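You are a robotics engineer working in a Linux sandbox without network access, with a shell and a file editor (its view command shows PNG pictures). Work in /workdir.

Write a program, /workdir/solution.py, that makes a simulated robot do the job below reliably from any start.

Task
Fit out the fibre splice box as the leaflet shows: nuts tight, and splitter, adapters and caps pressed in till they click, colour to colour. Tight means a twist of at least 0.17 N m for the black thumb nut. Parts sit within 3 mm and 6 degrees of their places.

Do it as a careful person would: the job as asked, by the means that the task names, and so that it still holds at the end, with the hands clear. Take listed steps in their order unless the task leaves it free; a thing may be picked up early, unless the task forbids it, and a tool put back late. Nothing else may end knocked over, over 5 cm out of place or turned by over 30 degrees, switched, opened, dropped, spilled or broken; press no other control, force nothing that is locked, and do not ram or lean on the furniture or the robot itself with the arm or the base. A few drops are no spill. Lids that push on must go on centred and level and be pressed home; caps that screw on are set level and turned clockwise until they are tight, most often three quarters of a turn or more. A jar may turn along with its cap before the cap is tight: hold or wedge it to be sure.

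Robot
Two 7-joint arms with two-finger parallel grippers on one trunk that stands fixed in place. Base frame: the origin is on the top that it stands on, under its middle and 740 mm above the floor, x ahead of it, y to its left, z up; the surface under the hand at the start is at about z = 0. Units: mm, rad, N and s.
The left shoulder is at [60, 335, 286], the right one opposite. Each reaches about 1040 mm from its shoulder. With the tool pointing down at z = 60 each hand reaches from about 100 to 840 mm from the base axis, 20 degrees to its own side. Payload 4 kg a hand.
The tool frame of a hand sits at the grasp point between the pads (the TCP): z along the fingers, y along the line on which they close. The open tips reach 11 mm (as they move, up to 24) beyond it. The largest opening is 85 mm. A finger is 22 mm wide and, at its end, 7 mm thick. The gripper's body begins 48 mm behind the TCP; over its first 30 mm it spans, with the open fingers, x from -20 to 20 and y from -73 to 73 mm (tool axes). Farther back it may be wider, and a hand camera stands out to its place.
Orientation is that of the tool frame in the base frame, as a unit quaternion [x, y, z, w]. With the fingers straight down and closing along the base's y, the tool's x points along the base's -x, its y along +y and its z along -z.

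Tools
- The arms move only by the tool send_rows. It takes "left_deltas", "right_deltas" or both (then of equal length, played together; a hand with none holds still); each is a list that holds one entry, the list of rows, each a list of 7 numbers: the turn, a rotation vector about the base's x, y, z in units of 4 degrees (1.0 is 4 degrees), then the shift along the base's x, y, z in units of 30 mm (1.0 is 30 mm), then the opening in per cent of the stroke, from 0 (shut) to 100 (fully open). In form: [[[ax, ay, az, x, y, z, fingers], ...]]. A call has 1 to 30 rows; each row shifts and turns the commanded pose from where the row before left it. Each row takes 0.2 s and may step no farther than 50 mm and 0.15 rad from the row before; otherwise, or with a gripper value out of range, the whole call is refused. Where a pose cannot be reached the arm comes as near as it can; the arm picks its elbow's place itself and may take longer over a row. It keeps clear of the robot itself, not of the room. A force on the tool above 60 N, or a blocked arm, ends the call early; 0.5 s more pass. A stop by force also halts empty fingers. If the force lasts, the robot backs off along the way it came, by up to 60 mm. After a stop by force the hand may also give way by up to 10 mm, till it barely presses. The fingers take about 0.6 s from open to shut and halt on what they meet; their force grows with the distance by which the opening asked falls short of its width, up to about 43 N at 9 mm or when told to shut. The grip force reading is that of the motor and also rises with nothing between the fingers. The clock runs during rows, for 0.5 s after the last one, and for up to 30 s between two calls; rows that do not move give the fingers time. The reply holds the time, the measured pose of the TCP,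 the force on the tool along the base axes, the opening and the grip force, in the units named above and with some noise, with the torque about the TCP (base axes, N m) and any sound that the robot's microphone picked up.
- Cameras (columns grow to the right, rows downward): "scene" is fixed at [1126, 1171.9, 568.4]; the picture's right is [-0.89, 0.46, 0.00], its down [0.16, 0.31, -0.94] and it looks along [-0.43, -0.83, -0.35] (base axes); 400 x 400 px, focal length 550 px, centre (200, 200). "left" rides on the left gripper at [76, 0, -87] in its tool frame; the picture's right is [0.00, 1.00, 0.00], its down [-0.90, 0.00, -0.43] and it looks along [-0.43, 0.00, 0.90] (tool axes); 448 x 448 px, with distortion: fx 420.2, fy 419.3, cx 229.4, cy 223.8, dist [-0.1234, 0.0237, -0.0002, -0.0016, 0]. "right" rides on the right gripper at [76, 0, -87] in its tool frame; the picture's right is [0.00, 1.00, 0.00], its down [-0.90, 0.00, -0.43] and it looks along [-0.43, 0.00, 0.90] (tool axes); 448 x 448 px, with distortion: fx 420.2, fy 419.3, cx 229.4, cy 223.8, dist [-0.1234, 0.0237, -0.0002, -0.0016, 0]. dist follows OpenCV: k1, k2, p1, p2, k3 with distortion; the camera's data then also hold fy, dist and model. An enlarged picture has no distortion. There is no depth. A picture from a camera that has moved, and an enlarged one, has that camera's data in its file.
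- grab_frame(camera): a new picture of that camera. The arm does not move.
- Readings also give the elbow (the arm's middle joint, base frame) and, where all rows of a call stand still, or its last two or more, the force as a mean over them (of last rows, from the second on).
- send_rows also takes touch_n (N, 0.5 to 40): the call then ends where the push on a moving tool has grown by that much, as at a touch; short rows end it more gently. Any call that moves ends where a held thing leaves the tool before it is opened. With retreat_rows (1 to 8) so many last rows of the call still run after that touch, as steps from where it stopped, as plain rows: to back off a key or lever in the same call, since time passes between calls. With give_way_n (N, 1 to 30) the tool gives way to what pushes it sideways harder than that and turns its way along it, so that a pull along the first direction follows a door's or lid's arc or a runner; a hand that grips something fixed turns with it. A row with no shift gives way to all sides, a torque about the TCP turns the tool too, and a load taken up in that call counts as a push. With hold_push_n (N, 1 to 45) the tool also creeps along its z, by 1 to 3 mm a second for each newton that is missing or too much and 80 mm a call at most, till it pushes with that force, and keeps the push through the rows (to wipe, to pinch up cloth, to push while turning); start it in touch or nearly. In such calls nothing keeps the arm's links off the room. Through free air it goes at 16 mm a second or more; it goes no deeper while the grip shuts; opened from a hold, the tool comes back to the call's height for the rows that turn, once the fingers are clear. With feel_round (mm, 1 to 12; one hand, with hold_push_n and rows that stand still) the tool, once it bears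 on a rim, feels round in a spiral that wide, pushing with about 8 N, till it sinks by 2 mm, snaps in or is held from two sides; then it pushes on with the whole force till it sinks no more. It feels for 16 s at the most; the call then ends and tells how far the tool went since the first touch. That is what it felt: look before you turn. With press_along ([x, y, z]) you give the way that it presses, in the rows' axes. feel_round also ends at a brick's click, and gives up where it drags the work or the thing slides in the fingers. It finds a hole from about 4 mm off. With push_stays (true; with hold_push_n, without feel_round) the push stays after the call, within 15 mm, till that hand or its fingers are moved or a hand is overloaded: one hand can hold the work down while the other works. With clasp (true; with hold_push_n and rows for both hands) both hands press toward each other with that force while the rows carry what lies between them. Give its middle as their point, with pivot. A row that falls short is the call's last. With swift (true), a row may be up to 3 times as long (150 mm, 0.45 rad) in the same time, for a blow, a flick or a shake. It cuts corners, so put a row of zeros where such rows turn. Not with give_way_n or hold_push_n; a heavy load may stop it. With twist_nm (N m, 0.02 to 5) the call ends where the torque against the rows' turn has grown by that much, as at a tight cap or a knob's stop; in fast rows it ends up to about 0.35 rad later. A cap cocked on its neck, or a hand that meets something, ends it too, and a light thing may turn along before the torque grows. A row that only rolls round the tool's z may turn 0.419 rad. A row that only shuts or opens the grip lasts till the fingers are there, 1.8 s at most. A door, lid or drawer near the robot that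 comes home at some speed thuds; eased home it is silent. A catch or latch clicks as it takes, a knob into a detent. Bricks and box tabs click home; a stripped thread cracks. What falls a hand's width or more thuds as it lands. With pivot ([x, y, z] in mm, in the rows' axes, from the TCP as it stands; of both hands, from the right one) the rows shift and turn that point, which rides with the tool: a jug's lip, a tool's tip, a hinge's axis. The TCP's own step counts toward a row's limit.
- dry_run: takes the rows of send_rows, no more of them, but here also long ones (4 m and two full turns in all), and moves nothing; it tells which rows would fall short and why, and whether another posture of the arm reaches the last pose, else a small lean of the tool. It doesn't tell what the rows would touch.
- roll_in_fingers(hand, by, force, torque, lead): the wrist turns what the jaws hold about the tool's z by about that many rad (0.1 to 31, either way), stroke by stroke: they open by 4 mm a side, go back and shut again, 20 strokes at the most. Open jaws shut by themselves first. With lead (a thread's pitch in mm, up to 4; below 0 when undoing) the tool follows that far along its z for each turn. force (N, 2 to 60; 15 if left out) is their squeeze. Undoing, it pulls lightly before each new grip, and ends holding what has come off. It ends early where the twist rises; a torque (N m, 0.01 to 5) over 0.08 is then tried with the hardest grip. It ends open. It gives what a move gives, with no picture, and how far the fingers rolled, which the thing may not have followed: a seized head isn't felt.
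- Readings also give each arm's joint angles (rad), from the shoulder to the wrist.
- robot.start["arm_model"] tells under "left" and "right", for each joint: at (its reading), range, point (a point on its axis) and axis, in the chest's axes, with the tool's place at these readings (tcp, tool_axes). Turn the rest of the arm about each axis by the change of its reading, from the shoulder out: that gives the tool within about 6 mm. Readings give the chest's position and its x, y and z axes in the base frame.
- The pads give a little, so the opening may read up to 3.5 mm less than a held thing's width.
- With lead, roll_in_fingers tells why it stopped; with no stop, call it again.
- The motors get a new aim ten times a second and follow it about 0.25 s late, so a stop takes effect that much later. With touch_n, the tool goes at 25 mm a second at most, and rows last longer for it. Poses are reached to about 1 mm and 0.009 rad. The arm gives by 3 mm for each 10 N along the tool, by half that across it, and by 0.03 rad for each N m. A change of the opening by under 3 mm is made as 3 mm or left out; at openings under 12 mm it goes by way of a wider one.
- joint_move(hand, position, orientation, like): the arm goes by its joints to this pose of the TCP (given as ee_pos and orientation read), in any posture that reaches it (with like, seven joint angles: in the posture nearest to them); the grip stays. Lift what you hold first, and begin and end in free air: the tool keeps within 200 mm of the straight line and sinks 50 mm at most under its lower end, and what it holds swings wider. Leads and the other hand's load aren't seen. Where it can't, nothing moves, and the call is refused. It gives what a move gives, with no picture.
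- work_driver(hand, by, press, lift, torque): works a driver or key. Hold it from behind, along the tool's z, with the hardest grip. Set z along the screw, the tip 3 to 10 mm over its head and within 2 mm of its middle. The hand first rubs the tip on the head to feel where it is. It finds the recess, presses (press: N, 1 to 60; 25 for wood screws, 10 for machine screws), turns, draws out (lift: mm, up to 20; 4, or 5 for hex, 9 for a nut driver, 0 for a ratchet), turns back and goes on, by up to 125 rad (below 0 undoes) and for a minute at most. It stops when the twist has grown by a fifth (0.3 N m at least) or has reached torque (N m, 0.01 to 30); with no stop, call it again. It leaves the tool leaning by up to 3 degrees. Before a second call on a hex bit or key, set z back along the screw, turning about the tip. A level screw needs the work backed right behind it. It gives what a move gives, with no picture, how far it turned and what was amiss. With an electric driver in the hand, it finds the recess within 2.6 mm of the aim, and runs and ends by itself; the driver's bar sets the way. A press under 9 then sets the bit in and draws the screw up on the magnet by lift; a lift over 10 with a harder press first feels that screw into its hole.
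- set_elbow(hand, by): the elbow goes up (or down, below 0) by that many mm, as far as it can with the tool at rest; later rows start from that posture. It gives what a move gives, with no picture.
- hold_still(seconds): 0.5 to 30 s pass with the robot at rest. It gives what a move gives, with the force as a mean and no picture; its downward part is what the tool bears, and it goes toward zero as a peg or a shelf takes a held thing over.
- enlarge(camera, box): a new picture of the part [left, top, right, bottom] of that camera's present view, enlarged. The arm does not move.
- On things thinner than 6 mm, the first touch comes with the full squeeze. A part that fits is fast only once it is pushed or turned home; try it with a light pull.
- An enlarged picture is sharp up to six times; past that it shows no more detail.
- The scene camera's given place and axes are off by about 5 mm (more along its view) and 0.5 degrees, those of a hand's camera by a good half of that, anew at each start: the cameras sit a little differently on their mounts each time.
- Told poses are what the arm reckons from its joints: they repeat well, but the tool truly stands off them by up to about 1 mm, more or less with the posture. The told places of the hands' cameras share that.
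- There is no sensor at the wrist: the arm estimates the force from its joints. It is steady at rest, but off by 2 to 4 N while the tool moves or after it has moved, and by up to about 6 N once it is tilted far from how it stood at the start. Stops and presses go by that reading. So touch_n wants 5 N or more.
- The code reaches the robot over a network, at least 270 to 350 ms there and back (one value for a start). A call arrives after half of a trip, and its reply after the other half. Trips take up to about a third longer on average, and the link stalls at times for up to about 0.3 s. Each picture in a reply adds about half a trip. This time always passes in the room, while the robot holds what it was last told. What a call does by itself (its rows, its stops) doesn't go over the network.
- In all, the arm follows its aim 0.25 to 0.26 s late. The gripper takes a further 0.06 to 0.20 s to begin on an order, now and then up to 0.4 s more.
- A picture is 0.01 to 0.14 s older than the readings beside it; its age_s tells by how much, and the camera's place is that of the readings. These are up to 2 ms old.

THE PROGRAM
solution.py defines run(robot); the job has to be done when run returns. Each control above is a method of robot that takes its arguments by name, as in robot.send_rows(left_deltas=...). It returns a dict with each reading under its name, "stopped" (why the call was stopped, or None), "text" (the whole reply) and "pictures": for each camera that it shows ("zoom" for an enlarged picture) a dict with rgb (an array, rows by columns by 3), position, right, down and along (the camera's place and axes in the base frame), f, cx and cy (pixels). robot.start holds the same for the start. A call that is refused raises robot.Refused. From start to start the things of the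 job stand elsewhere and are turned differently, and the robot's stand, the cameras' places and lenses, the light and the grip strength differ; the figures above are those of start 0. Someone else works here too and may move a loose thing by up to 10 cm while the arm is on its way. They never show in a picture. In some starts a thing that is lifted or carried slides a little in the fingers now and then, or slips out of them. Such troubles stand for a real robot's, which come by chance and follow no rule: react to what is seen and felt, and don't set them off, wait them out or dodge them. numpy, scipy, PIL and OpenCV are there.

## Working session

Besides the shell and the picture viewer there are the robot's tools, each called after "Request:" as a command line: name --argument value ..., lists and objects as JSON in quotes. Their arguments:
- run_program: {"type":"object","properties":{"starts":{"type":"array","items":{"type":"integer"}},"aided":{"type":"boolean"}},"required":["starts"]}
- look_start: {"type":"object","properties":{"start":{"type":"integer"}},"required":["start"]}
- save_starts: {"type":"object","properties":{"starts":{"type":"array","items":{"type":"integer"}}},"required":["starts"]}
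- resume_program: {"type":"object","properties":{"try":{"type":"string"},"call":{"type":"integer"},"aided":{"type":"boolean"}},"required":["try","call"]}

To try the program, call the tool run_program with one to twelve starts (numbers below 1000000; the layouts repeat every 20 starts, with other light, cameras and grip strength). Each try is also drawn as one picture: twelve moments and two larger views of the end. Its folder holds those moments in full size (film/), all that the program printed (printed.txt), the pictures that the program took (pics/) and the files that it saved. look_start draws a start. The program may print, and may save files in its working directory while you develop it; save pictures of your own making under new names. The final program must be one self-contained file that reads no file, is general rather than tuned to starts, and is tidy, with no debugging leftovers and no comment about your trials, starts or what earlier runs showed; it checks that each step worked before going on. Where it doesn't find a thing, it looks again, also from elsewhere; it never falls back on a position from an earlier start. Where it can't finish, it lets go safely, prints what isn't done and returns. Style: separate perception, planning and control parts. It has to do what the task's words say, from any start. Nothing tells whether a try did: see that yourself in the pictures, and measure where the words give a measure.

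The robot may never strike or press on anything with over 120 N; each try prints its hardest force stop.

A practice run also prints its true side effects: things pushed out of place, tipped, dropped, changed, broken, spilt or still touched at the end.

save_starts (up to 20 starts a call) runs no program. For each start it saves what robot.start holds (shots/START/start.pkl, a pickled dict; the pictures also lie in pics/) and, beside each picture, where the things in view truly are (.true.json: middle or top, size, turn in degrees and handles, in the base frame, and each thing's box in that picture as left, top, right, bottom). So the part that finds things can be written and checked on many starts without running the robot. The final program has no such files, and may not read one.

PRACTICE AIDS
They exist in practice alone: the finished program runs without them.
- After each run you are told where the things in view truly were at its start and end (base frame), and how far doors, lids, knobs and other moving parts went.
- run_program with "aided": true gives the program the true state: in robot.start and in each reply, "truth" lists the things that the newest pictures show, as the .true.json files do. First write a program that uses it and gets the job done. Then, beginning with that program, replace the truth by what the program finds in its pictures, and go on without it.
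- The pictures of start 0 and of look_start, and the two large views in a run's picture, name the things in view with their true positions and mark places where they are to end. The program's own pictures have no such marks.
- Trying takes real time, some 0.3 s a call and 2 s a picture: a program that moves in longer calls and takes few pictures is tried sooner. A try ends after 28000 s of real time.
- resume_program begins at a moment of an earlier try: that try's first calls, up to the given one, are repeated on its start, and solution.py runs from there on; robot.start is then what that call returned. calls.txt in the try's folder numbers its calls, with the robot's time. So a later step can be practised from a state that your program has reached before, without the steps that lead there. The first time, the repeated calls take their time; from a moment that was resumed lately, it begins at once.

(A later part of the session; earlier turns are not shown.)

```bash
cd /workdir; cat src/10_shapes.py
```

```text
# ======================================================================================
# Shapes: the box, its parts, the fixtures on the table and the gripper
# ======================================================================================

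@dataclass(eq=False)
class Solid:
    """A convex piece of a shape."""
    colour: str
    corners: np.ndarray

    @cached_property
    def planes(self):
        return np.unique(ConvexHull(self.corners).equations.round(4), axis=0)

    @cached_property
    def bounds(self):
        return self.corners.min(axis=0), self.corners.max(axis=0)

    def depth(self, points):
        """About how far the points lie outside the piece; below zero they lie inside."""
        return (points @ self.planes[:, :3].T + self.planes[:, 3]).max(axis=1)

    def entries(self, eye, points):
        """At which share of the way from `eye` to each point the piece is met; infinite where it is not."""
        normals, offsets = self.planes[:, :3], self.planes[:, 3] + 0.15
        slope = (points - eye) @ normals.T
        slope[np.abs(slope) < 1e-9] = 1e-9
        crossing = -(normals @ eye + offsets) / slope
        enter = np.where(slope < 0, crossing, 0).max(axis=1)
        leave = np.where(slope > 0, crossing, 1).min(axis=1)
        return np.where(enter < leave, enter, math.inf)


@dataclass(eq=False)
class Mark:
    """A line on a face. `contrast` is 1 where its inner side is the brighter, -1 where the darker, else 0."""
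    points: np.ndarray
    tangents: np.ndarray
    contrast: int = 0

    def turned(self, pose):
        return Mark(apply(pose, self.points), apply(pose, self.tangents), self.contrast)


@dataclass(eq=False)
class Shape:
    name: str
    solids: list
    marks: list = field(default_factory=list)
    traced: bool = True     # whether the outlines of the solids show as edges in a picture
    rests: tuple = ()       # the turns in which it can lie on the table, the usual one first
    round: bool = False     # whether it looks the same however it is turned about its z
    reversible: bool = False    # whether it fits as well when it is turned over
    face: tuple = None      # the colour and the points of what tells its top from its underside
    hollow: float = 0       # the radius of a hole in its underside that does not reach its top

    @property
    def kind(self):
        return self.name.split()[-1]

    @cached_property
    def corners(self):
        return np.vstack([solid.corners for solid in self.solids])

    @cached_property
    def radius(self):
        return float(np.linalg.norm(self.corners, axis=1).max())

    @cached_property
    def skin(self):
        """Points that cover the surface."""
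        step, found = np.clip(self.radius / 30, 3, 8), [self.corners]
        for solid in self.solids:
            axes = [np.linspace(a + 0.1, b - 0.1, int((b - a) / step) + 2) for a, b in zip(*solid.bounds)]
            grid = np.stack(np.meshgrid(*axes), axis=-1).reshape(-1, 3)
            depths = grid @ solid.planes[:, :3].T + solid.planes[:, 3]
            depth, normals = depths.max(axis=1), solid.planes[depths.argmax(axis=1), :3]
            found.append((grid - depth[:, None] * normals)[np.abs(depth) < 0.5 * step])
        return np.vstack(found)


@dataclass(eq=False)
class Thing:
    """A shape at a pose."""
    shape: Shape
    pose: np.ndarray
    seen_in: tuple = ()     # the views in which it was found, if it does not simply lie on the table

    def at(self, pose):
        return Thing(self.shape, pose)


def lowest(thing):
    return float(apply(thing.pose, thing.shape.corners)[:, 2].min())


class Room:
    """The things that are in the way, as a cloud of points."""

    def __init__(self, things):
        self.points = np.vstack([apply(thing.pose, thing.shape.skin) for thing in things])

    def clearance(self, thing, most=20):
        """About how near the thing comes to anything but the table, up to `most`."""
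        corners = apply(thing.pose, thing.shape.corners)
        points = apply(inverse(thing.pose), between(self.points, corners.min(axis=0) - most, corners.max(axis=0) + most))
        for solid in thing.shape.solids:
            low, high = solid.bounds
            near = between(points, low - most, high + most)
            if len(near):
                most = min(most, solid.depth(near).min())
            if most < 0:
                break
        return most


def circle(radius, x, y, z, contrast=0, count=32):
    angle = np.arange(count) * 2 * math.pi / count
    cos, sin = np.cos(angle), np.sin(angle)
    return Mark(np.c_[x + radius * cos, y + radius * sin, np.full(count, z)], np.c_[-sin, cos, 0 * cos], contrast)


def rectangle(half_x, half_y, x, y, z, contrast=0, step=5):
    corners = np.array([(x + a * half_x, y + b * half_y, z) for a, b in ((-1, -1), (1, -1), (1, 1), (-1, 1))])
    points, tangents = [], []
    for start, end in zip(corners, np.roll(corners, -1, axis=0)):
        count = max(3, int(np.linalg.norm(end - start) / step))
        points.append(np.linspace(start, end, count + 2)[1:-1])
        tangents.append(np.tile(unit(end - start), (count, 1)))
    return Mark(np.vstack(points), np.vstack(tangents), contrast)


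def cuboid(half_x, half_y, half_z):
    """The long and the short edges of a block about the origin."""
    faces = [rectangle(half_x, half_y, 0, 0, z, step=2) for z in (-half_z, half_z)]
    heights = np.linspace(-half_z, half_z, 9)[1:-1]
    posts = np.array(list(itertools.product(span(half_x), span(half_y), heights)))
    return [*faces, Mark(posts, np.tile((0.0, 0.0, 1.0), (len(posts), 1)))]


def cylinder(colour, radius, low, high, bevel=0.5, at=(0, 0)):
    rims = ((radius - bevel, low), (radius, low + bevel), (radius, high - bevel), (radius - bevel, high))
    return Solid(colour, np.vstack([circle(r, *at, z).points for r, z in rims]))


def block(colour, xs, ys, zs, bevel=0.0):
    corners = np.array(list(itertools.product(xs, ys, zs)), float)
    if not bevel:
        return Solid(colour, corners)
    inward = np.sign(corners.mean(axis=0) - corners) * bevel
    return Solid(colour, np.vstack([corners + inward * (1 - axis) for axis in np.eye(3)]))


def lattice(half_x, half_y, z):
    return np.array([(x, y, z) for x in range(-half_x, half_x + 1) for y in range(-half_y, half_y + 1)])


def span(half, middle=0.0):
    return middle - half, middle + half


UPRIGHT, UPSIDE_DOWN, ON_SIDE, ON_END = np.eye(4), turn("y", 180), turn("x", 90), turn("y", 90)

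# Places in the box, whose origin is the middle of its underside and whose x runs along its length.
PORTS = {"blue": (-72, -64), "green": (-24, -64), "red": (24, -64), "yellow": (72, -64)}
FLOOR = 6
PANEL_TOP = 26
STUDS = ((-64, 52), (64, 52))
STUD_TOP = 69
STACK = (0, 52)
PEG = (-60, -12)
CRADLE = (40, -12)
NOTCHES = ((-128, -20), (128, -20))
HOLES = [circle(4.8, x, 0, 2, count=20) for x, _ in STUDS]


def box_shape():
    solids = [block("floor", span(130), span(95), (0, FLOOR)), block("white", span(94), (-84, -44), (4, PANEL_TOP)),
              block("white", span(34.2, CRADLE[0]), span(11.2, CRADLE[1]), (4, 11)),
              block("floor", span(30.3, CRADLE[0]), span(7.3, CRADLE[1]), (10, 11)), cylinder("metal", 5, 4, 24, 1.5, PEG)]
    marks = [rectangle(130, 95, 0, 0, 18.8, -1, 8), rectangle(94, 20, 0, -64, PANEL_TOP, 1, 8),
             rectangle(34.15, 11.11, *CRADLE, 11, 1), rectangle(30.28, 7.27, *CRADLE, 11, -1), circle(3.54, *PEG, 24, 1, 12)]
    for side, stud, notch in zip((-1, 1), STUDS, NOTCHES):
        solids += [block("grey", span(130), span(2, 93 * side), (0, 20), 1.2),
                   block("grey", span(2, notch[0]), (-95, notch[1] - 8), (0, 20), 1.2),
                   block("grey", span(2, notch[0]), (notch[1] + 8, 95), (0, 20), 1.2),
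                   block("metal", span(9, stud[0]), span(24, stud[1]), (4, 20)), cylinder("metal", 4, 20, STUD_TOP, 1, stud)]
        marks += [circle(3.03, *stud, STUD_TOP, 1, 12), rectangle(8.64, 23.62, *stud, 20, 1, 7)]
    for colour, port in PORTS.items():
        solids += [cylinder(paint, radius, PANEL_TOP - 1, PANEL_TOP, 0.1, port) for paint, radius in ((colour, 16.4), ("black", 8.4))]
        marks += [circle(16.42, *port, PANEL_TOP), circle(8.43, *port, PANEL_TOP, -1, 16)]
    return Shape("box", solids, marks, traced=False)


def cassette_shape(colour):
    solids = [block(colour, span(75), span(28), (-6, 2))]
    solids += [block(colour, span(75), span(2, y), (-6, 6), 0.5) for y in (-26, 26)]
    loops = [circle(radius, x, 0, 2, contrast) for x in span(37.25) for radius, contrast in ((18.1, 1), (16.8, -1))]
    return Shape(f"{colour} cassette", solids, HOLES + loops, rests=(UPRIGHT, UPSIDE_DOWN), face=("splices", lattice(14, 17, 4)))


def adapter_shape(colour):
    solids = [cylinder(colour, 12.28, -6, 6, 1), cylinder("metal", 8, -18, -5, 1.5), cylinder("metal", 7, 5, 17, 1)]
    return Shape(f"{colour} adapter", solids, rests=(ON_SIDE, turn("x", 70), UPRIGHT, UPSIDE_DOWN), round=True)


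def cap_shape(colour):
    return Shape(f"{colour} cap", [cylinder(colour, 10.5, -8.5, 8.5, 0.7)], rests=(UPRIGHT, ON_SIDE), round=True, hollow=7.4)


BOX = box_shape()
CASSETTES = {colour: cassette_shape(colour) for colour in ("blue", "orange", "green")}
ADAPTERS = {colour: adapter_shape(colour) for colour in PORTS}
CAPS = {colour: cap_shape(colour) for colour in PORTS}
COVER = Shape("cover", [block("white", span(75), span(28), (-2, 2)), block("white", span(25), span(6), (2, 16), 1)], HOLES,
              rests=(UPRIGHT, UPSIDE_DOWN, turn("x", 148)))
NUT = Shape("thumb nut", [cylinder("black", 12, -7, 7, 0.6)], [circle(11.4, 0, 0, 7)],
            rests=(UPRIGHT, ON_SIDE), round=True, reversible=True)
DRUM = Shape("drum", [cylinder("black", 22, 10, 13, 0.3), cylinder("black", 22, -13, -10, 0.3), cylinder("winding", 20, -10, 10)],
             [circle(5.4, 0, 0, 13, count=20)], rests=(UPRIGHT, ON_SIDE), round=True, reversible=True)
SPLITTER = Shape("splitter", [block("metal", span(30), span(7), span(10), 0.7), block("orange", span(17), span(5.2), (9.8, 10.1))],
                 cuboid(29.8, 6.8, 9.8), traced=False, rests=(ON_SIDE, UPRIGHT, UPSIDE_DOWN), face=("orange", lattice(15, 4, 10.1)))
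GROMMET = Shape("grommet", [block("black", span(2.5, x), span(12), span(13), 1.2) for x in (-5, 5)]
                + [block("black", span(2.6), span(7.4), span(13), 1)],
                [circle(radius, side, 0, 7.7, contrast, 20).turned(turn("y", 90 * side))
                 for side in (-1, 1) for radius, contrast in ((6, 1), (3.8, -1))], rests=(UPRIGHT, ON_END, ON_SIDE), reversible=True)
RACK = Shape("rack", [block("white", span(110), span(17), (0, 4))]
             + [cylinder("white", 13, 4, 16, at=(x, 0)) for x in (-90, -30, 30, 90)]
             + [block("metal", span(7.5, x), span(7.5), (0, 6)) for x in (-117.5, 117.5)])
BOARD = Shape("leaflet", [Solid("white", np.array([(x, y, z) for x, z in ((0, 0), (-152, 275), (-200, 0)) for y in span(210)]))])


def finger_reach(gap):
    """How far the finger tips reach beyond the TCP at this opening."""
    return 11 + math.sqrt(56.8 ** 2 - (gap / 2 - 5.4) ** 2) - 43.2


@lru_cache(maxsize=None)
def gripper_shape(gap):
    """The hand in the tool frame at a whole number of mm of opening, with its camera and wrist."""
    tip, half = finger_reach(gap), gap / 2
    solids = [block("black", span(20), span(max(60, half + 31)), (-78, -47)), cylinder("black", 39, -130, -78),
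              cylinder("grey", 50, -330, -130), block("black", (-57, -30), span(25), (-124, -74)),
              block("black", (61, 102), span(15), (-122, -76)), block("black", (30, 82), span(47), (-166, -122))]
    for side in (-1, 1):
        for width, thickness, low, high in ((11, 8, tip - 8, tip), (11, 14, tip - 38, tip - 7), (20, 31, -50, tip - 37)):
            solids.append(block("black", span(width), (side * half, side * (half + thickness)), (low, high)))
    return Shape("gripper", solids)
```

```bash
cd /workdir; sed -n 1,340p src/20_perception.py
```

```text
# ======================================================================================
# Perception
# ======================================================================================

LABELS = ("table", "white", "grey", "black", "blue", "green", "red", "yellow", "orange", "hidden")
TABLE, WHITE, GREY, BLACK, HIDDEN = (LABELS.index(name) for name in ("table", "white", "grey", "black", "hidden"))

# Hues as the logarithms of red over green and blue over green, counted from those of the table.
HUES = {"table": (0, 0), "grey": (-0.02, 0.15), "blue": (-0.45, 0.8), "green": (-0.85, -0.35), "red": (0.95, 0.1),
        "yellow": (0, -0.85), "orange": (0.42, -0.38)}

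# How well each label of a pixel agrees with the colour of a solid.
AGREEMENT = {"white": {"white": 1, "grey": 0.6}, "black": {"black": 1, "grey": 0.5}, "grey": {"grey": 1, "black": 1, "table": 0.3},
             "metal": {"white": 1, "grey": 1, "black": 0.5, "table": 0.3}, "winding": {"yellow": 1, "orange": 1, "black": 0.8},
             "floor": {"grey": 1, "black": 1}, "splices": {"white": 1, "grey": 1, "black": 1, "table": 1},
             "orange": {"orange": 1, "red": 0.7}, "blue": {"blue": 1}, "green": {"green": 1}, "red": {"red": 1}, "yellow": {"yellow": 1}}


def label_weights(colour):
    return np.array([AGREEMENT[colour].get(label, 0) for label in LABELS])


@dataclass(eq=False)
class Camera:
    """What is learnt about a hand's camera while working: its mount, and how the table looks to it."""
    correction: np.ndarray = field(default_factory=lambda: np.eye(4))
    table_hue: tuple = (0, 0)


class View:
    """An undistorted picture, with the camera's pose and the gripper that shows in it."""

    def __init__(self, picture, camera, gripper):
        axes = np.array([picture["right"], picture["down"], picture["along"]]).T
        self.told = frame(Rotation.from_matrix(axes).as_matrix(), picture["position"])
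        self.focal, self.centre = picture["f"], np.array([picture["cx"], picture["cy"]]) - 0.5
        self.rgb = picture["rgb"].astype(np.float32)
        self.size = np.array(self.rgb.shape[1::-1])
        self.camera, self.gripper = camera, gripper

    @property
    def pose(self):
        return self.told @ self.camera.correction

    def project(self, points):
        local = apply(inverse(self.pose), points)
        return local[..., :2] / np.maximum(local[..., 2:], 1) * self.focal + self.centre

    def cast(self, pixels, height):
        """The points at this height that show at the pixels."""
        pose = self.pose
        rays = (pixels - self.centre) / self.focal @ pose[:3, :2].T + pose[:3, 2]
        return pose[:3, 3] + rays * (height - pose[2, 3]) / np.minimum(rays[..., 2:], -0.05)

    def scale(self, point):
        """Pixels for each mm at a point."""
        return self.focal / max(apply(inverse(self.pose), point)[2], 1)

    def within(self, pixels, margin=0):
        return np.all((pixels >= margin) & (pixels <= self.size - 1 - margin), axis=-1)

    def paint(self, canvas, corners, value, origin=(0, 0), zoom=1):
        """Fills the outline of a convex piece on a canvas that starts at the pixel `origin`."""
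        pixels = np.clip((self.project(corners) - origin) * zoom, -2e4, 2e4)
        cv2.fillConvexPoly(canvas, cv2.convexHull((pixels * 16).round().astype(np.int32)), value, shift=4)

    def cover(self, things):
        """The pixels that these things take up."""
        canvas, pose = np.zeros(self.rgb.shape[:2], np.uint8), self.pose
        for thing in things:
            for solid in thing.shape.solids:
                corners = apply(thing.pose, solid.corners)
                if ((corners - pose[:3, 3]) @ pose[:3, 2]).min() > 20:
                    self.paint(canvas, corners, 1)
        return canvas

    def sample(self, image, points, outside=0):
        pixels = self.project(points)
        column, row = np.moveaxis(np.clip(pixels.round(), 0, self.size - 1).astype(int), -1, 0)
        return np.where(self.within(pixels), image[row, column], outside)

    @cached_property
    def tones(self):
        """Brightness and hue of each pixel."""
        red, green, blue = np.moveaxis(np.log(cv2.GaussianBlur(self.rgb, (0, 0), 0.8) + 12), -1, 0)
        return (red + green + blue) / 3, np.dstack([red - green, blue - green])

    @property
    def labels(self):
        return self._labels(tuple(self.camera.table_hue))

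    @lru_cache(maxsize=32)
    def _labels(self, table_hue):
        brightness, hue = self.tones
        gaps = [np.linalg.norm(hue - np.add(table_hue, offset).astype(np.float32), axis=2) for offset in HUES.values()]
        labels = np.array([LABELS.index(name) for name in HUES], np.uint8)[np.argmin(gaps, axis=0)]
        bare = brightness[gaps[0] < 0.05]
        brightness = brightness - (np.median(bare) if bare.size > 2000 else np.percentile(brightness, 90))
        plain = (labels == GREY) | (labels == TABLE)
        labels[(labels == GREY) & (brightness > -0.05)] = WHITE
        labels[plain & (brightness < -0.65)] = BLACK
        labels[self.cover([self.gripper]) > 0] = HIDDEN
        return labels


# ---- Fitting a shape to the edges in pictures ----

def in_sight(eye, points, covers):
    """Which of the points can be seen from `eye` past these things."""
    shown = np.ones(len(points), bool)
    for cover in covers:
        local = inverse(cover.pose)
        for solid in cover.shape.solids:
            if solid.depth(apply(local, [eye]))[0] > 0:
                shown[shown] = np.isinf(solid.entries(apply(local, eye), apply(local, points[shown])))
    return shown


def outline(view, thing, others=()):
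    """The points, tangents and contrasts of the thing's edges that the view shows."""
    parts = [(apply(thing.pose, mark.points), mark.tangents @ thing.pose[:3, :3].T, np.full(len(mark.points), mark.contrast))
             for mark in thing.shape.marks]
    for solid in thing.shape.solids if thing.shape.traced else ():
        corners = apply(thing.pose, solid.corners)
        pixels = view.project(corners)
        ring = cv2.convexHull(pixels.astype(np.float32), returnPoints=False)[:, 0]
        lengths = np.linalg.norm(pixels[np.roll(ring, -1)] - pixels[ring], axis=1)
        reached = np.r_[0, np.cumsum(lengths)]
        stops = np.linspace(0, reached[-1], int(np.clip(reached[-1] / 5, 12, 120)), endpoint=False)
        side = np.searchsorted(reached, stops, side="right") - 1
        starts, steps = corners[ring[side]], corners[np.roll(ring, -1)[side]] - corners[ring[side]]
        parts.append((starts + steps * ((stops - reached[side]) / lengths[side])[:, None], unit(steps), np.zeros(len(stops))))
    points, tangents, contrasts = (np.concatenate(column) for column in zip(*parts))
    shown = view.within(view.project(points), 4) & in_sight(view.pose[:3, 3], points, (thing, view.gripper, *others))
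    return points[shown], tangents[shown], contrasts[shown]


def match_edges(view, thing, others, reach):
    """Looks across the thing's outline for edges, up to `reach` mm away.

    Gives the outline's points, the pixels that each gains for each mm that it moves, and the
    distance in pixels to its edge, which is NaN where there is none."""
    points, tangents, contrasts = outline(view, thing, others)
    if len(points) < 3:
        return np.zeros((0, 3)), np.zeros((0, 3)), np.zeros(0)
    pixels = view.project(points)
    along = unit(view.project(points + 0.1 * tangents) - pixels)
    across = along[:, ::-1] * (1, -1)
    gains = np.stack([((view.project(points + 0.1 * axis) - pixels) * across).sum(axis=1) / 0.1 for axis in np.eye(3)], axis=1)
    reach = max(2, round(reach * view.scale(points.mean(axis=0))))
    steps = np.arange(-reach - 1.5, reach + 1.6, 0.5)
    profile = 0
    for aside in (-1.5, 0, 1.5):
        grid = ((pixels + aside * along)[:, None] + steps[:, None] * across[:, None]).astype(np.float32)
        profile += cv2.remap(view.rgb, grid, None, cv2.INTER_CUBIC, borderMode=cv2.BORDER_REPLICATE) / 3
    change, steps = profile[:, 4:] - profile[:, :-4], steps[2:-2]
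    strength = np.linalg.norm(change, axis=2) * (change.sum(axis=2) * contrasts[:, None] >= 0)
    peaks = (strength[:, 1:-1] >= strength[:, 2:]) & (strength[:, 1:-1] > strength[:, :-2])
    merit = np.sqrt(strength[:, 1:-1]) * peaks * np.exp(-0.5 * (steps[1:-1] / reach) ** 2)
    best, rows = merit.argmax(axis=1) + 1, np.arange(len(points))
    before, peak, after = (strength[rows, best + k] for k in (-1, 0, 1))
    offsets = steps[best] + np.clip(0.25 * (before - after) / np.minimum(before - 2 * peak + after, -1e-6), -0.5, 0.5)
    return points, gains, np.where((peak > 12) & peaks.any(axis=1), offsets, np.nan)


def slack(shifts, turns):
    """How far a pose may be off along and about three axes, from mm and degrees."""
    return np.r_[shifts, np.radians(turns)]


ON_TABLE = slack((10, 10, 0.3), (0.15, 0.15, 20))


def fit(views, thing, allowed, axes=np.eye(3), others=(), reaches=(3, 2, 1.2, 0.7, 0.4)):
    """Moves the thing on to the edges in the views, as `allowed` along and about the given axes.

    Gives the moved thing and the share of its outline that has an edge under it."""
    pivot, state = frame(axes, thing.pose[:3, 3]), np.zeros(6)
    local, support = inverse(pivot) @ thing.pose, 0.0
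    for reach in reaches:
        matches = [match_edges(view, thing, others, reach) for view in views]
        points, gains, offsets = (np.concatenate(column) for column in zip(*matches))
        found = ~np.isnan(offsets)
        if found.sum() < 8:
            return thing, 0.0
        gains, offsets = gains[found] @ axes, offsets[found]
        levers = np.c_[gains, np.cross((points[found] - thing.pose[:3, 3]) @ axes, gains)]
        scale = np.median(np.linalg.norm(gains, axis=1))
        spread, trust = max(0.4, 0.35 * reach * scale), min(1, 40 / len(offsets))
        step = np.zeros(6)
        for _ in range(6):
            weights = trust / (spread ** 2 + (offsets - levers @ step) ** 2) ** 2 * spread ** 2
            step = np.linalg.solve((levers.T * weights) @ levers + np.diag(allowed ** -2),
                                   (levers.T * weights) @ offsets - state / allowed ** 2)
        state += step
        thing = thing.at(pivot @ twist(state) @ local)
        support = np.sum(np.abs(offsets - levers @ step) < max(0.8, 0.25 * scale)) / len(found)
    return thing, float(support)


def sweep(view, thing, extents, step, axes=np.eye(3), others=(), keep=1):
    """Tries the thing over a grid of moves along and about the axes, and gives those with most edges under them."""
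    points, tangents, contrasts = outline(view, thing, others)
    if len(points) < 8:
        return [thing]
    pivot = frame(axes, thing.pose[:3, 3])
    steps = np.r_[[step] * 3, [step / thing.shape.radius] * 3]
    moves = np.array(list(itertools.product(*[np.arange(-round(a / b), round(a / b) + 1) * b for a, b in zip(extents, steps)])))
    poses = np.array([pivot @ twist(move) @ inverse(pivot) for move in moves])
    some = np.s_[::max(1, len(points) // 200)]
    pixels, ahead = (view.project(np.einsum("kij,nj->kni", poses[:, :3, :3], p[some]) + poses[:, None, :3, 3])
                     for p in (points, points + 0.1 * tangents))
    blur = max(1.0, 0.3 * step * view.scale(points.mean(axis=0)))
    image, across = cv2.GaussianBlur(view.rgb, (0, 0), blur), 1.5 * blur * unit(ahead - pixels)[..., ::-1] * (1, -1)
    outer, inner = (cv2.remap(image, (pixels + side * across).astype(np.float32), None, cv2.INTER_LINEAR,
                              borderMode=cv2.BORDER_REPLICATE) for side in (1, -1))
    strength = np.linalg.norm(outer - inner, axis=2) * ((outer - inner).sum(axis=2) * contrasts[some] >= 0)
    merit, found = np.sqrt(strength).mean(axis=1), []
    for _ in range(keep):
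        best = merit.argmax()
        found.append(thing.at(poses[best] @ thing.pose))
        merit[np.abs((moves - moves[best]) / steps).max(axis=1) < 1.5] = 0
    return found


# ---- Finding the box, and learning the cameras from it ----

def blobs(mask, least):
    """The middle, area and number of each patch in a mask, and the picture of these numbers."""
    count, numbers, stats, middles = cv2.connectedComponentsWithStats(mask.astype(np.uint8))
    return [(middles[k], stats[k, cv2.CC_STAT_AREA], k) for k in range(1, count) if stats[k, cv2.CC_STAT_AREA] >= least], numbers


def find_box(views, contents=()):
    """Finds the box by the coloured rings of its panel, or gives None. `contents` are in the box's frame."""
    best, best_support = None, 0.45
    for view in views:
        rings = []
        for colour, port in PORTS.items():
            for middle, area, _ in blobs(view.labels == LABELS.index(colour), 60)[0]:
                point = view.cast(middle, PANEL_TOP)
                if 350 < area / view.scale(point) ** 2 < 1600:
                    rings.append((np.array(port), point[:2]))
        tried = []
        for (port_a, ring_a), (port_b, ring_b) in itertools.combinations(rings, 2):
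            apart = np.linalg.norm(port_b - port_a)
            if apart == 0 or abs(np.linalg.norm(ring_b - ring_a) - apart) > 3 + 0.06 * apart:
                continue
            yaw = heading(ring_b - ring_a) - heading(port_b - port_a)
            pose = shift(*(ring_a + ring_b) / 2, 0) @ turn("z", yaw) @ shift(*-(port_a + port_b) / 2, 0)
            if any(distance(pose, other) < 4 for other in tried):
                continue
            tried.append(pose)
            others = [item.at(pose @ item.pose) for item in contents]
            box = sweep(view, Thing(BOX, pose), slack((8, 8, 0), (0, 0, 4)), 2, others=others)[0]
            box, support = fit([view], box, slack((10, 10, 5), (0.4, 0.4, 5)), others=others)
            if support > best_support:
                best, best_support = box, support
    return best and best.at(levelled(best.pose))


def levelled(pose):
    return shift(*pose[:2, 3], 0) @ turn("z", heading(pose[:3, 0]))


def table_hue(views):
    """The commonest hue in front of the robot, which is that of the table."""
    points = np.array([(x, y, 0) for x in range(300, 700, 10) for y in range(-400, 400, 10)])
    hues = np.concatenate([np.stack([view.sample(view.tones[1][..., k], points, np.nan) for k in (0, 1)], axis=1) for view in views])
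    hues = hues[~np.isnan(hues[:, 0])]
    commonest = hues[cKDTree(hues).query_ball_point(hues, 0.04, return_length=True).argmax()]
    return tuple(np.median(hues[np.linalg.norm(hues - commonest, axis=1) < 0.1], axis=0))


def learn_mount(camera, views, box):
    """Sets the camera's mount from several views of the box; gives the box, or None."""
    seen = [fit([view], sweep(view, box, slack((18, 18, 8), (0, 0, 0)), 2)[0], slack((10, 10, 10), (1, 1, 2))) for view in views]
    seen = [(view, inverse(thing.pose) @ view.pose) for view, (thing, support) in zip(views, seen) if support > 0.5]
    if len(seen) < 2:
        return None
    wrist = shift(0, 40, 100)

    def box_pose(values):
        return box.pose @ twist([values[6], values[7], 0, 0, 0, values[8]])

    def errors(values):
        gaps = [untwist(inverse(view.told @ twist(values[:6]) @ wrist) @ box_pose(values) @ in_box @ wrist) for view, in_box in seen]
        return np.r_[np.ravel(gaps / slack([0.5] * 3, [0.12] * 3)), values[:6] / slack([4] * 3, [0.3] * 3)]

    values = least_squares(errors, np.zeros(9), x_scale="jac").x
    camera.correction = twist(values[:6])
    return box.at(box_pose(values))


# ---- Finding the fixtures on a map of the table ----

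class TableMap:
    """The labels of many views, laid out on the table's plane."""
    STEP = 3
    XS, YS = np.arange(-51, 950, STEP), np.arange(-700, 700, STEP)

    def __init__(self, views):
        points = np.stack([*np.meshgrid(self.XS, self.YS), np.zeros((len(self.YS), len(self.XS)))], axis=-1)
        labels = np.array([view.sample(view.labels, points, HIDDEN) for view in views])
        seen = np.maximum((labels != HIDDEN).sum(axis=0), 1)
        self.bare = (labels == TABLE).sum(axis=0) / seen >= 0.3
        patches, numbers = blobs(cv2.morphologyEx(self.bare.astype(np.uint8), cv2.MORPH_OPEN, np.ones((3, 3))), 1)
        largest = numbers == max(patches, key=lambda patch: patch[1])[2]
        self.top = cv2.morphologyEx(largest.astype(np.uint8), cv2.MORPH_CLOSE, np.ones((31, 31)))
        self.plain = np.isin(labels, (WHITE, GREY)).sum(axis=0) / seen * ~self.bare

    def cells(self, points):
        column = np.clip((points[..., 0] - self.XS[0]) / self.STEP, 0, len(self.XS) - 1).round().astype(int)
        row = np.clip((points[..., 1] - self.YS[0]) / self.STEP, 0, len(self.YS) - 1).round().astype(int)
        return row, column

    def bears(self, thing):
        """Whether the thing is over the table, with enough bare table around it to be lying there."""
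        under, beside = (self.cells(circle(radius, *thing.pose[:3, 3]).points) for radius in (7, thing.shape.radius + 6))
        return thing.pose[0, 3] > self.XS[0] and self.top[under].any() and self.bare[beside].mean() > 0.2

    def without(self, thing, image):
        image = image.astype(np.float32)
        row, column = self.cells(apply(thing.pose, thing.shape.corners))
        cv2.fillConvexPoly(image, cv2.convexHull(np.c_[column, row].astype(np.int32)), 0)
        return image

    def search(self, patches, yaws):
        """The pose at which the patches (image, xs, ys) are best filled, and the least filled one's share."""
        best = (-1, None)
        half = int(max(math.hypot(max(np.abs(xs)), max(np.abs(ys))) for _, xs, ys in patches) / self.STEP) + 1
        grid = np.stack([*np.meshgrid(*[np.arange(-half, half + 1) * self.STEP] * 2), np.zeros((2 * half + 1,) * 2)], axis=-1)
        for yaw in yaws:
            x, y, _ = np.moveaxis(apply(turn("z", -yaw), grid), -1, 0)
            score = 1
            for image, xs, ys in patches:
                kernel = ((x >= xs[0]) & (x <= xs[1]) & (y >= ys[0]) & (y <= ys[1])).astype(np.float32)
                score = score * (0.1 + cv2.filter2D(image, -1, kernel / kernel.sum(), borderType=cv2.BORDER_CONSTANT))
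            row, column = np.unravel_index(score.argmax(), score.shape)
```

```bash
cd /workdir; sed -n 341,660p src/20_perception.py
```

```text
            if score[row, column] > best[0]:
                best = (score[row, column], shift(self.XS[column], self.YS[row], 0) @ turn("z", yaw))
        return best[1], best[0] ** (1 / len(patches)) - 0.1


def find_board(table, box):
    """The leaflet's board: a long plain patch with bare table in front of it and at its ends."""
    plain, bare = table.without(box, table.plain), table.bare.astype(np.float32)
    patches = [(plain, (-25, 0), (-210, -100)), (plain, (-25, 0), (-100, 100)), (plain, (-25, 0), (100, 210)),
               (bare, (0, 12), (-210, 0)), (bare, (0, 12), (0, 210)), (bare, (-10, 10), (212, 232)), (bare, (-10, 10), (-232, -212))]
    pose, share = table.search(patches, np.arange(-90, 90, 3))
    pose, share = table.search(patches, heading(pose[:3, 0]) + np.arange(-2, 2.1, 0.5))
    return Thing(BOARD, pose) if share > 0.45 else None


def find_rack(table, views, box, board):
    plain, bare = table.without(box, table.plain), table.bare.astype(np.float32)
    plain = table.without(board, plain) if board else plain
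    patches = [(plain, xs, span(16)) for xs in ((-122, -75), (-75, 75), (75, 122))]
    patches += [(bare, span(110), (19, 28)), (bare, span(110), (-28, -19))]
    pose, share = table.search(patches, np.arange(0, 180, 3))
    return fit(views, Thing(RACK, pose), ON_TABLE, reaches=(5, 3, 2, 1))[0] if share > 0.5 else None


# ---- Finding the loose parts ----

def likeness(view, thing, patch=None, hidden=None):
    """How well the picture's colours agree with the thing, from 0 to 1.

    Pixels of the mask `patch` that the thing leaves uncovered count against it."""
    pixels = view.project(apply(thing.pose, thing.shape.corners))
    side = 1.5 * np.ptp(pixels, axis=0).max()
    low, zoom = (pixels.min(axis=0) + pixels.max(axis=0) - side) / 2, 96 / side
    columns, rows = (low[:, None] + np.arange(96) / zoom).round().astype(int)
    window = np.ix_(np.clip(rows, 0, view.size[1] - 1), np.clip(columns, 0, view.size[0] - 1))
    labels = view.labels[window]
    shown = (labels != HIDDEN) & (window[0] == rows[:, None]) & (window[1] == columns)
    if hidden is not None:
        shown &= hidden[window] == 0
    canvas, eye = np.zeros(labels.shape, np.uint8), apply(inverse(thing.pose), view.pose[:3, 3])
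    solids = sorted(thing.shape.solids, key=lambda solid: -solid.depth(eye[None])[0])
    up = thing.pose[2, :3]
    up = up if thing.shape.round else up * (np.abs(up) == np.abs(up).max())
    for number, solid in enumerate(solids, 1):
        corners = apply(thing.pose, solid.corners)
        if solid.colour == "metal":     # its flanks mirror whatever is around them
            view.paint(canvas, corners, 255, low, zoom)
            heights = solid.corners @ up
            corners = corners[heights >= heights.max() - 0.15 * np.ptp(heights)]
        view.paint(canvas, corners, number, low, zoom)
    shown &= canvas != 255
    canvas[canvas == 255] = 0
    weights = np.array([np.zeros(len(LABELS))] + [label_weights(solid.colour) for solid in solids])
    counted = (canvas > 0) if patch is None else (canvas > 0) | patch[window]
    return float(weights[canvas, labels][shown].sum() / max((counted & shown).sum(), 0.75 * (canvas > 0).sum(), 1))


def resting(shape, rest):
    """The shape's pose when it lies that way on the table, over the origin."""
    return raised(rest, -lowest(Thing(shape, rest)))


def yaws_of(shape, rest, step):
    return (0,) if shape.round and abs(rest[2, 2]) > 0.9 else range(0, 360, step)


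def plausibility(thing):
    """One for a part that lies as it usually does, and less for any other."""
    return 1 if thing.shape.rests[0][2, :3] @ thing.pose[2, :3] > 0.97 else 0.88


def key_mask(view, shape):
    """The pixels whose colour gives the shape away."""
    names = {SPLITTER: ("white", "grey", "orange"), COVER: ("white", "grey"),
             DRUM: ("black", "yellow", "orange")}.get(shape, (shape.solids[0].colour,))
    return np.isin(view.labels, [LABELS.index(name) for name in names])


def find_parts(view, shape, known):
    """Whatever might be this shape in the view, away from the known things, each with its merit."""
    hidden = cv2.dilate(view.cover(known), np.ones((3, 3)))
    patches, numbers = blobs(key_mask(view, shape) & (hidden == 0), 25)
    sides = np.sort(np.ptp(shape.corners if shape.solids[0].colour == "black" else shape.solids[0].corners, axis=0))
    found = []
    for _, _, number in patches:
        patch = numbers == number
        hull = cv2.convexHull(cv2.findNonZero(patch.astype(np.uint8)))[:, 0]
        area = cv2.contourArea(hull) / view.scale(view.cast(hull.mean(axis=0), 10)) ** 2
        if not 0.4 * sides[0] * sides[1] < area < 2 * sides[1] * sides[2]:
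            continue
        for rest in shape.rests:
            lying, yaws = resting(shape, rest), yaws_of(shape, rest, 6 if shape.radius > 50 else 15)
            moments = cv2.moments(view.cast(hull, 1.2 * lying[2, 3])[:, :2].astype(np.float32))
            x, y = moments["m10"] / moments["m00"], moments["m01"] / moments["m00"]
            guesses = [Thing(shape, shift(x, y, 0) @ turn("z", yaw) @ lying) for yaw in yaws]
            guess = max(guesses, key=lambda thing: likeness(view, thing, patch, hidden))
            if likeness(view, guess, patch, hidden) < 0.35:
                continue
            reach = min(8, 0.25 * shape.radius)
            guess = sweep(view, guess, (reach, reach, 0, 0, 0, (len(yaws) > 1) * reach / shape.radius), reach / 4, others=known)[0]
            thing, support = fit([view], guess, ON_TABLE, others=known, reaches=(2, 1.2, 0.7, 0.4))
            found.append((likeness(view, thing, patch, hidden) * (0.6 + 0.4 * support) * plausibility(thing), thing))
    return found


def take_stock(views, table, wanted, known):
    """Finds the wanted shapes lying on the table; a shape that is wanted twice is listed twice."""
    sightings = [(merit, thing, view) for view in views for shape in dict.fromkeys(wanted)
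                 for merit, thing in find_parts(view, shape, known) if table.bears(thing)]
    sightings.sort(key=lambda sighting: sighting[0])
    hidden = {view: view.cover([*known, view.gripper]) for view in views}
    rated = []
    for merit, thing, _ in sightings:
        agreeing = {view: other_merit for other_merit, other, view in sightings
                    if other.shape is thing.shape and distance(other.pose, thing.pose) < 14 and abs(other.pose[2, 3] - thing.pose[2, 3]) < 0.7}
        corners = apply(thing.pose, thing.shape.corners)
        clear = [view for view in views if not view.sample(hidden[view], corners, 1).any()] or list(agreeing)
        rated.append((sum(agreeing.get(view, 0) for view in clear) / (len(clear) + 0.2) + 0.05 * merit, thing, list(agreeing)))
    stock, wanted = [], list(wanted)
    for merit, thing, seen_in in sorted(rated, key=lambda entry: -entry[0]):
        if merit > 0.3 and thing.shape in wanted and all(distance(thing.pose, other.pose) > 15 for other in stock):
            stock.append(fit(seen_in, thing, ON_TABLE, others=known, reaches=(3, 2, 1.5))[0])
            wanted.remove(thing.shape)
    return stock


def top_evidence(view, thing, others):
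    """Above zero if the side that is taken for the thing's top looks like it, and below zero if it does not."""
    shape, top = thing.shape, thing.shape.corners[:, 2].max()
    facing = unit(view.pose[:3, 3] - apply(thing.pose, (0, 0, top))) @ thing.pose[:3, 2]
    labels = np.where(view.cover(others), HIDDEN, view.labels)
    if shape.hollow:
        brightness = np.where(labels == HIDDEN, np.nan, view.tones[0])
        rim, inside = (view.sample(brightness, apply(thing.pose, circle(shape.hollow + k, 0, 0, top).points), np.nan) for k in (1.4, -1.8))
        scores = (0.15 + inside - rim)[~np.isnan(inside - rim)]
    else:
        colour, points = shape.face
        labels = view.sample(labels, apply(thing.pose, points), HIDDEN)
        scores = label_weights(colour)[labels[labels != HIDDEN]] - 0.2
    return facing * scores.mean() if facing > 0.08 and len(scores) > 15 else 0


def face_up(views, thing, others=()):
    """The thing itself, or the thing turned over if the views show its top on the other side."""
    over = thing.at(thing.pose @ UPSIDE_DOWN)
    if thing.shape.face or thing.shape.hollow:
        return max((thing, over), key=lambda option: sum(top_evidence(view, option, others) for view in views))
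    return over if thing.shape.reversible and over.pose[2, 2] > 0.4 else thing


def look_alikes(thing):
    """The thing in its pose, and in those that are easily mistaken for it."""
    moves = {"adapter": [UPSIDE_DOWN], "grommet": [UPSIDE_DOWN], "splitter": [shift(4, 0, 0), shift(-4, 0, 0)]}
    return [thing] + [thing.at(thing.pose @ move) for move in moves.get(thing.shape.kind, [])]


def recognise(views, expected, known):
    """The part as close views show it, lying on the table about where it is expected, or None."""
    shape, place = expected.shape, expected.pose[:3, 3]
    masks = [key_mask(view, shape) & (view.cover(known) == 0) for view in views]

    def rated(guess):
        thing, support = fit(views, guess, slack((10, 10, 0.7), (0.3, 0.3, 20)), others=known, reaches=(2, 1.2, 0.7, 0.4, 0.25))
        agreement = np.mean([likeness(view, thing, mask) for view, mask in zip(views, masks)])
        return agreement * (0.5 + 0.5 * support) * plausibility(thing), support, thing

    sightings = [pair for view in views for pair in find_parts(view, shape, known)
                 if np.linalg.norm(pair[1].pose[:2, 3] - place[:2]) < 12 + 0.4 * shape.radius]
    found = [rated(guess) for _, sighting in sorted(sightings, key=itemgetter(0))[-4:] for guess in look_alikes(face_up(views, sighting))]
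    if not found:
        return None
    _, support, thing = max(found, key=itemgetter(0))
    if support < 0.62:      # the colours may have told the wrong turn
        found += [rated(Thing(shape, levelled(thing.pose) @ turn("z", yaw) @ resting(shape, rest)))
                  for rest in shape.rests for yaw in yaws_of(shape, rest, 15)]
    merit, _, thing = max(found, key=itemgetter(0))
    return face_up(views, thing) if merit > 0.45 else None


# ---- Finding a part that has fallen, in whatever pose ----

def expected_colours(view, known):
    """For each colour of the known things, the pixels in which it should show."""
    nearest, colours = np.full(view.labels.shape, math.inf), np.full(view.labels.shape, "", object)
    for thing in known:
        local = inverse(thing.pose)
        for solid in thing.shape.solids:
            rows, columns = np.nonzero(view.cover([Thing(Shape("", [solid]), thing.pose)]))
            entries = solid.entries(apply(local, view.pose[:3, 3]), apply(local, view.cast(np.c_[columns, rows], 0)))
            front = entries < nearest[rows, columns] + 1e-4
            nearest[rows[front], columns[front]], colours[rows[front], columns[front]] = entries[front], solid.colour
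    return {colour: colours == colour for colour in AGREEMENT}


class Leftover(View):
    """A view in which the known things are blanked out, so that only what lies on them or among them is left.

    The box's floor is bluish, in light and in shade, which tells it from the black and the metal parts."""
    labels = None

    def __init__(self, view, known):
        labels, expected = view.labels.copy(), expected_colours(view, known)
        (brightness, hue), scale = view.tones, view.scale(view.cast(view.size / 2, 0))
        warmth = cv2.GaussianBlur(hue[..., 0] - hue[..., 1], (0, 0), max(1, 0.5 * scale))
        floor = expected.pop("floor") & np.isin(labels, (TABLE, WHITE, GREY, BLACK))
        if floor.sum() > 300:
            bare = floor & (warmth <= np.percentile(warmth[floor], 70))
            bright, warm = (tone - np.median(tone[bare]) for tone in (brightness, warmth))
            labels[floor] = np.select([warm + 0.06 * bright > 0.08, warm - 0.025 * bright > 0.04], [WHITE, BLACK], TABLE)[floor]
            labels[expected["white"] & (labels == BLACK) & (bright > -0.1)] = HIDDEN
        margin = np.ones((2 * math.ceil(0.5 * scale) + 1,) * 2)
        for colour, area in expected.items():
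            labels[(cv2.dilate(area.astype(np.uint8), margin) > 0) & (label_weights(colour)[view.labels] > 0)] = HIDDEN
        vars(self).update(vars(view), labels=labels)


def likely_places(views, masks, shape, place, reach):
    """Up to three points about a place at which all the masks show a patch of the shape's size."""
    steps = np.arange(-reach, reach + 1, 4)
    points = np.stack(np.meshgrid(place[0] + steps, place[1] + steps, np.arange(6, 90, 4)), axis=-1).reshape(-1, 3)
    votes, size = 0, 0.4 * min(shape.radius, 50)
    for view, mask in zip(views, masks):
        middle, surround = (cv2.GaussianBlur(mask.astype(np.float32), (0, 0), k * size * view.scale(place)) for k in (1, 3))
        votes = votes + view.sample(middle - surround, points) / len(views)
    for _ in range(3):
        if votes.max() > 0.06:
            best = points[votes.argmax()]
            votes[np.linalg.norm(points[:, :2] - best[:2], axis=1) < 1.5 * shape.radius] = 0
            yield best


def nudged(thing, step):
    pivot = shift(*thing.pose[:3, 3])
    return thing.at(pivot @ twist(step) @ inverse(pivot) @ thing.pose)


def climb(merit, thing, allowed, rounds):
    """Betters a thing's pose by drawing poses about it, each round more like the best ones of the round before."""
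    draw, mean, spread = np.random.default_rng(0).multivariate_normal, np.zeros(6), np.eye(6)
    for _ in range(rounds):
        best = np.array(sorted(draw(mean, spread, 30), key=lambda step: -merit(nudged(thing, step * allowed)))[:6])
        mean, spread = best.mean(axis=0), 0.5 * spread + 0.5 * (best - mean).T @ (best - mean) / len(best)
    return nudged(thing, mean * allowed)


def find_fallen(views, shape, known, place, reach, guesses):
    """The part within reach of a place or about one of the guesses, from views that look at it from different sides."""
    views, room = [Leftover(view, known) for view in views], Room(known)
    masks, size = [key_mask(view, shape) for view in views], 0.2 * shape.radius

    def agreement(thing):
        return np.mean([likeness(view, thing, mask) for view, mask in zip(views, masks)])

    def fitted(thing, tilt):
        thing, support = fit(views, thing, slack([3] * 3, (tilt, tilt, 20)), others=known, reaches=(3, 2, 1.2, 0.6))
        misfit = np.clip(abs(min(room.clearance(thing), lowest(thing))) - 1.5, 0, 6) + max(0, -3 - lowest(thing))
        return (agreement(thing) + support) / 2 - 0.02 * misfit + 0.03 * (tilt < 1), thing, tilt

    guesses = list(guesses)
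    for point, rest in itertools.product(likely_places(views, masks, shape, place, reach), shape.rests):
        turned = [Thing(shape, shift(*point) @ turn("z", yaw) @ rest) for yaw in yaws_of(shape, rest, 15)]
        guesses.append(climb(agreement, max(turned, key=agreement), slack([size] * 3, (0, 0, 10)), 4))
    found = []
    for guess in sorted(guesses, key=agreement)[-4:]:
        leaning = climb(agreement, guess, slack([0.7 * size] * 3, (20, 20, 10)), 12)
        found += [fitted(option, tilt) for thing, tilt in ((guess, 0.3), (leaning, 10)) for option in look_alikes(face_up(views, thing))]
    found = sorted(found, key=itemgetter(0))[-4:]
    for step in np.random.default_rng(0).normal(size=(12, 6)):
        found = [max((merit, thing, tilt), fitted(nudged(thing, step * slack([0.3 * size] * 3, (tilt, tilt, 5))), tilt), key=itemgetter(0))
                 for merit, thing, tilt in found]
    merit, thing, _ = max(found, key=itemgetter(0), default=(0, None, 0))
    return face_up(views, thing) if merit > 0.42 else None


def reconsider(views, lying, expected, others, reach):
    """Looks for a part in any pose, if it was not found `lying` on the table or may be leaning on something."""
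    views = [*expected.seen_in, *views]
    if len(views) < 2 or (lying and Room(others).clearance(lying) > 3):
        return lying
    fallen = find_fallen(views, expected.shape, others, expected.pose[:3, 3], reach, [lying or expected])
    if fallen is None or (lying and not has_slid(lying, fallen, 3)):
        return lying
    return replace(fallen, seen_in=tuple(views[:3]))


# ---- Checking a part in the fingers or on its seat ----

def fit_held(view, thing, tool):
    """The held part as the hand's own camera shows it, or None. Only a large part's depth can be told from one view."""
    axes, matt = tool[:3, :3], thing.shape.solids[0].colour != "metal"

    def fitted(guess):
        return fit([view], guess, slack((1.5, 1, 0.4), (0.4, 2, 1)), axes, reaches=(1, 0.7, 0.4, 0.25))

    slides = [(0, 0), (3, 0), (-3, 0), (6, 0), (-6, 0)] + [(0, 4.5)] * (thing.shape.radius > 50)
    guesses = [thing.at(shift(*axes[:, ::2] @ slide) @ thing.pose) for slide in slides]
    fits = [fitted(sweep(view, guess, slack((1.5, 2.5, 0), (0, 0, 1.5)), 0.5, axes)[0]) for guess in guesses]
    found, support = max(fits, key=lambda pair: pair[1] + matt * likeness(view, pair[0]) - 0.03 * distance(pair[0].pose, thing.pose))
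    if thing.shape.kind == "adapter" and support < 0.07 + fitted(found.at(found.pose @ UPSIDE_DOWN))[1]:
        return None     # its two ends cannot be told apart
    return face_up([view], found) if support > 0.35 else None


def has_slid(before, after, tolerance):
    """Whether a part has moved by more than so many mm, or tipped by twice as many degrees."""
    tilt = angle_between(before.pose[:3, 2], after.pose[:3, 2])
    return distance(before.pose, after.pose) > tolerance or min(tilt, 180 - tilt) > 2 * tolerance


def is_on_seat(view, seated, others):
    thing, support = fit([view], seated, slack((0.7, 0.7, 1), (0.5, 0.5, 1)), others=others, reaches=(2, 1.2, 0.7, 0.4))
    return support > 0.4 and likeness(view, thing) > 0.62 and distance(thing.pose, seated.pose) < 2.5
```

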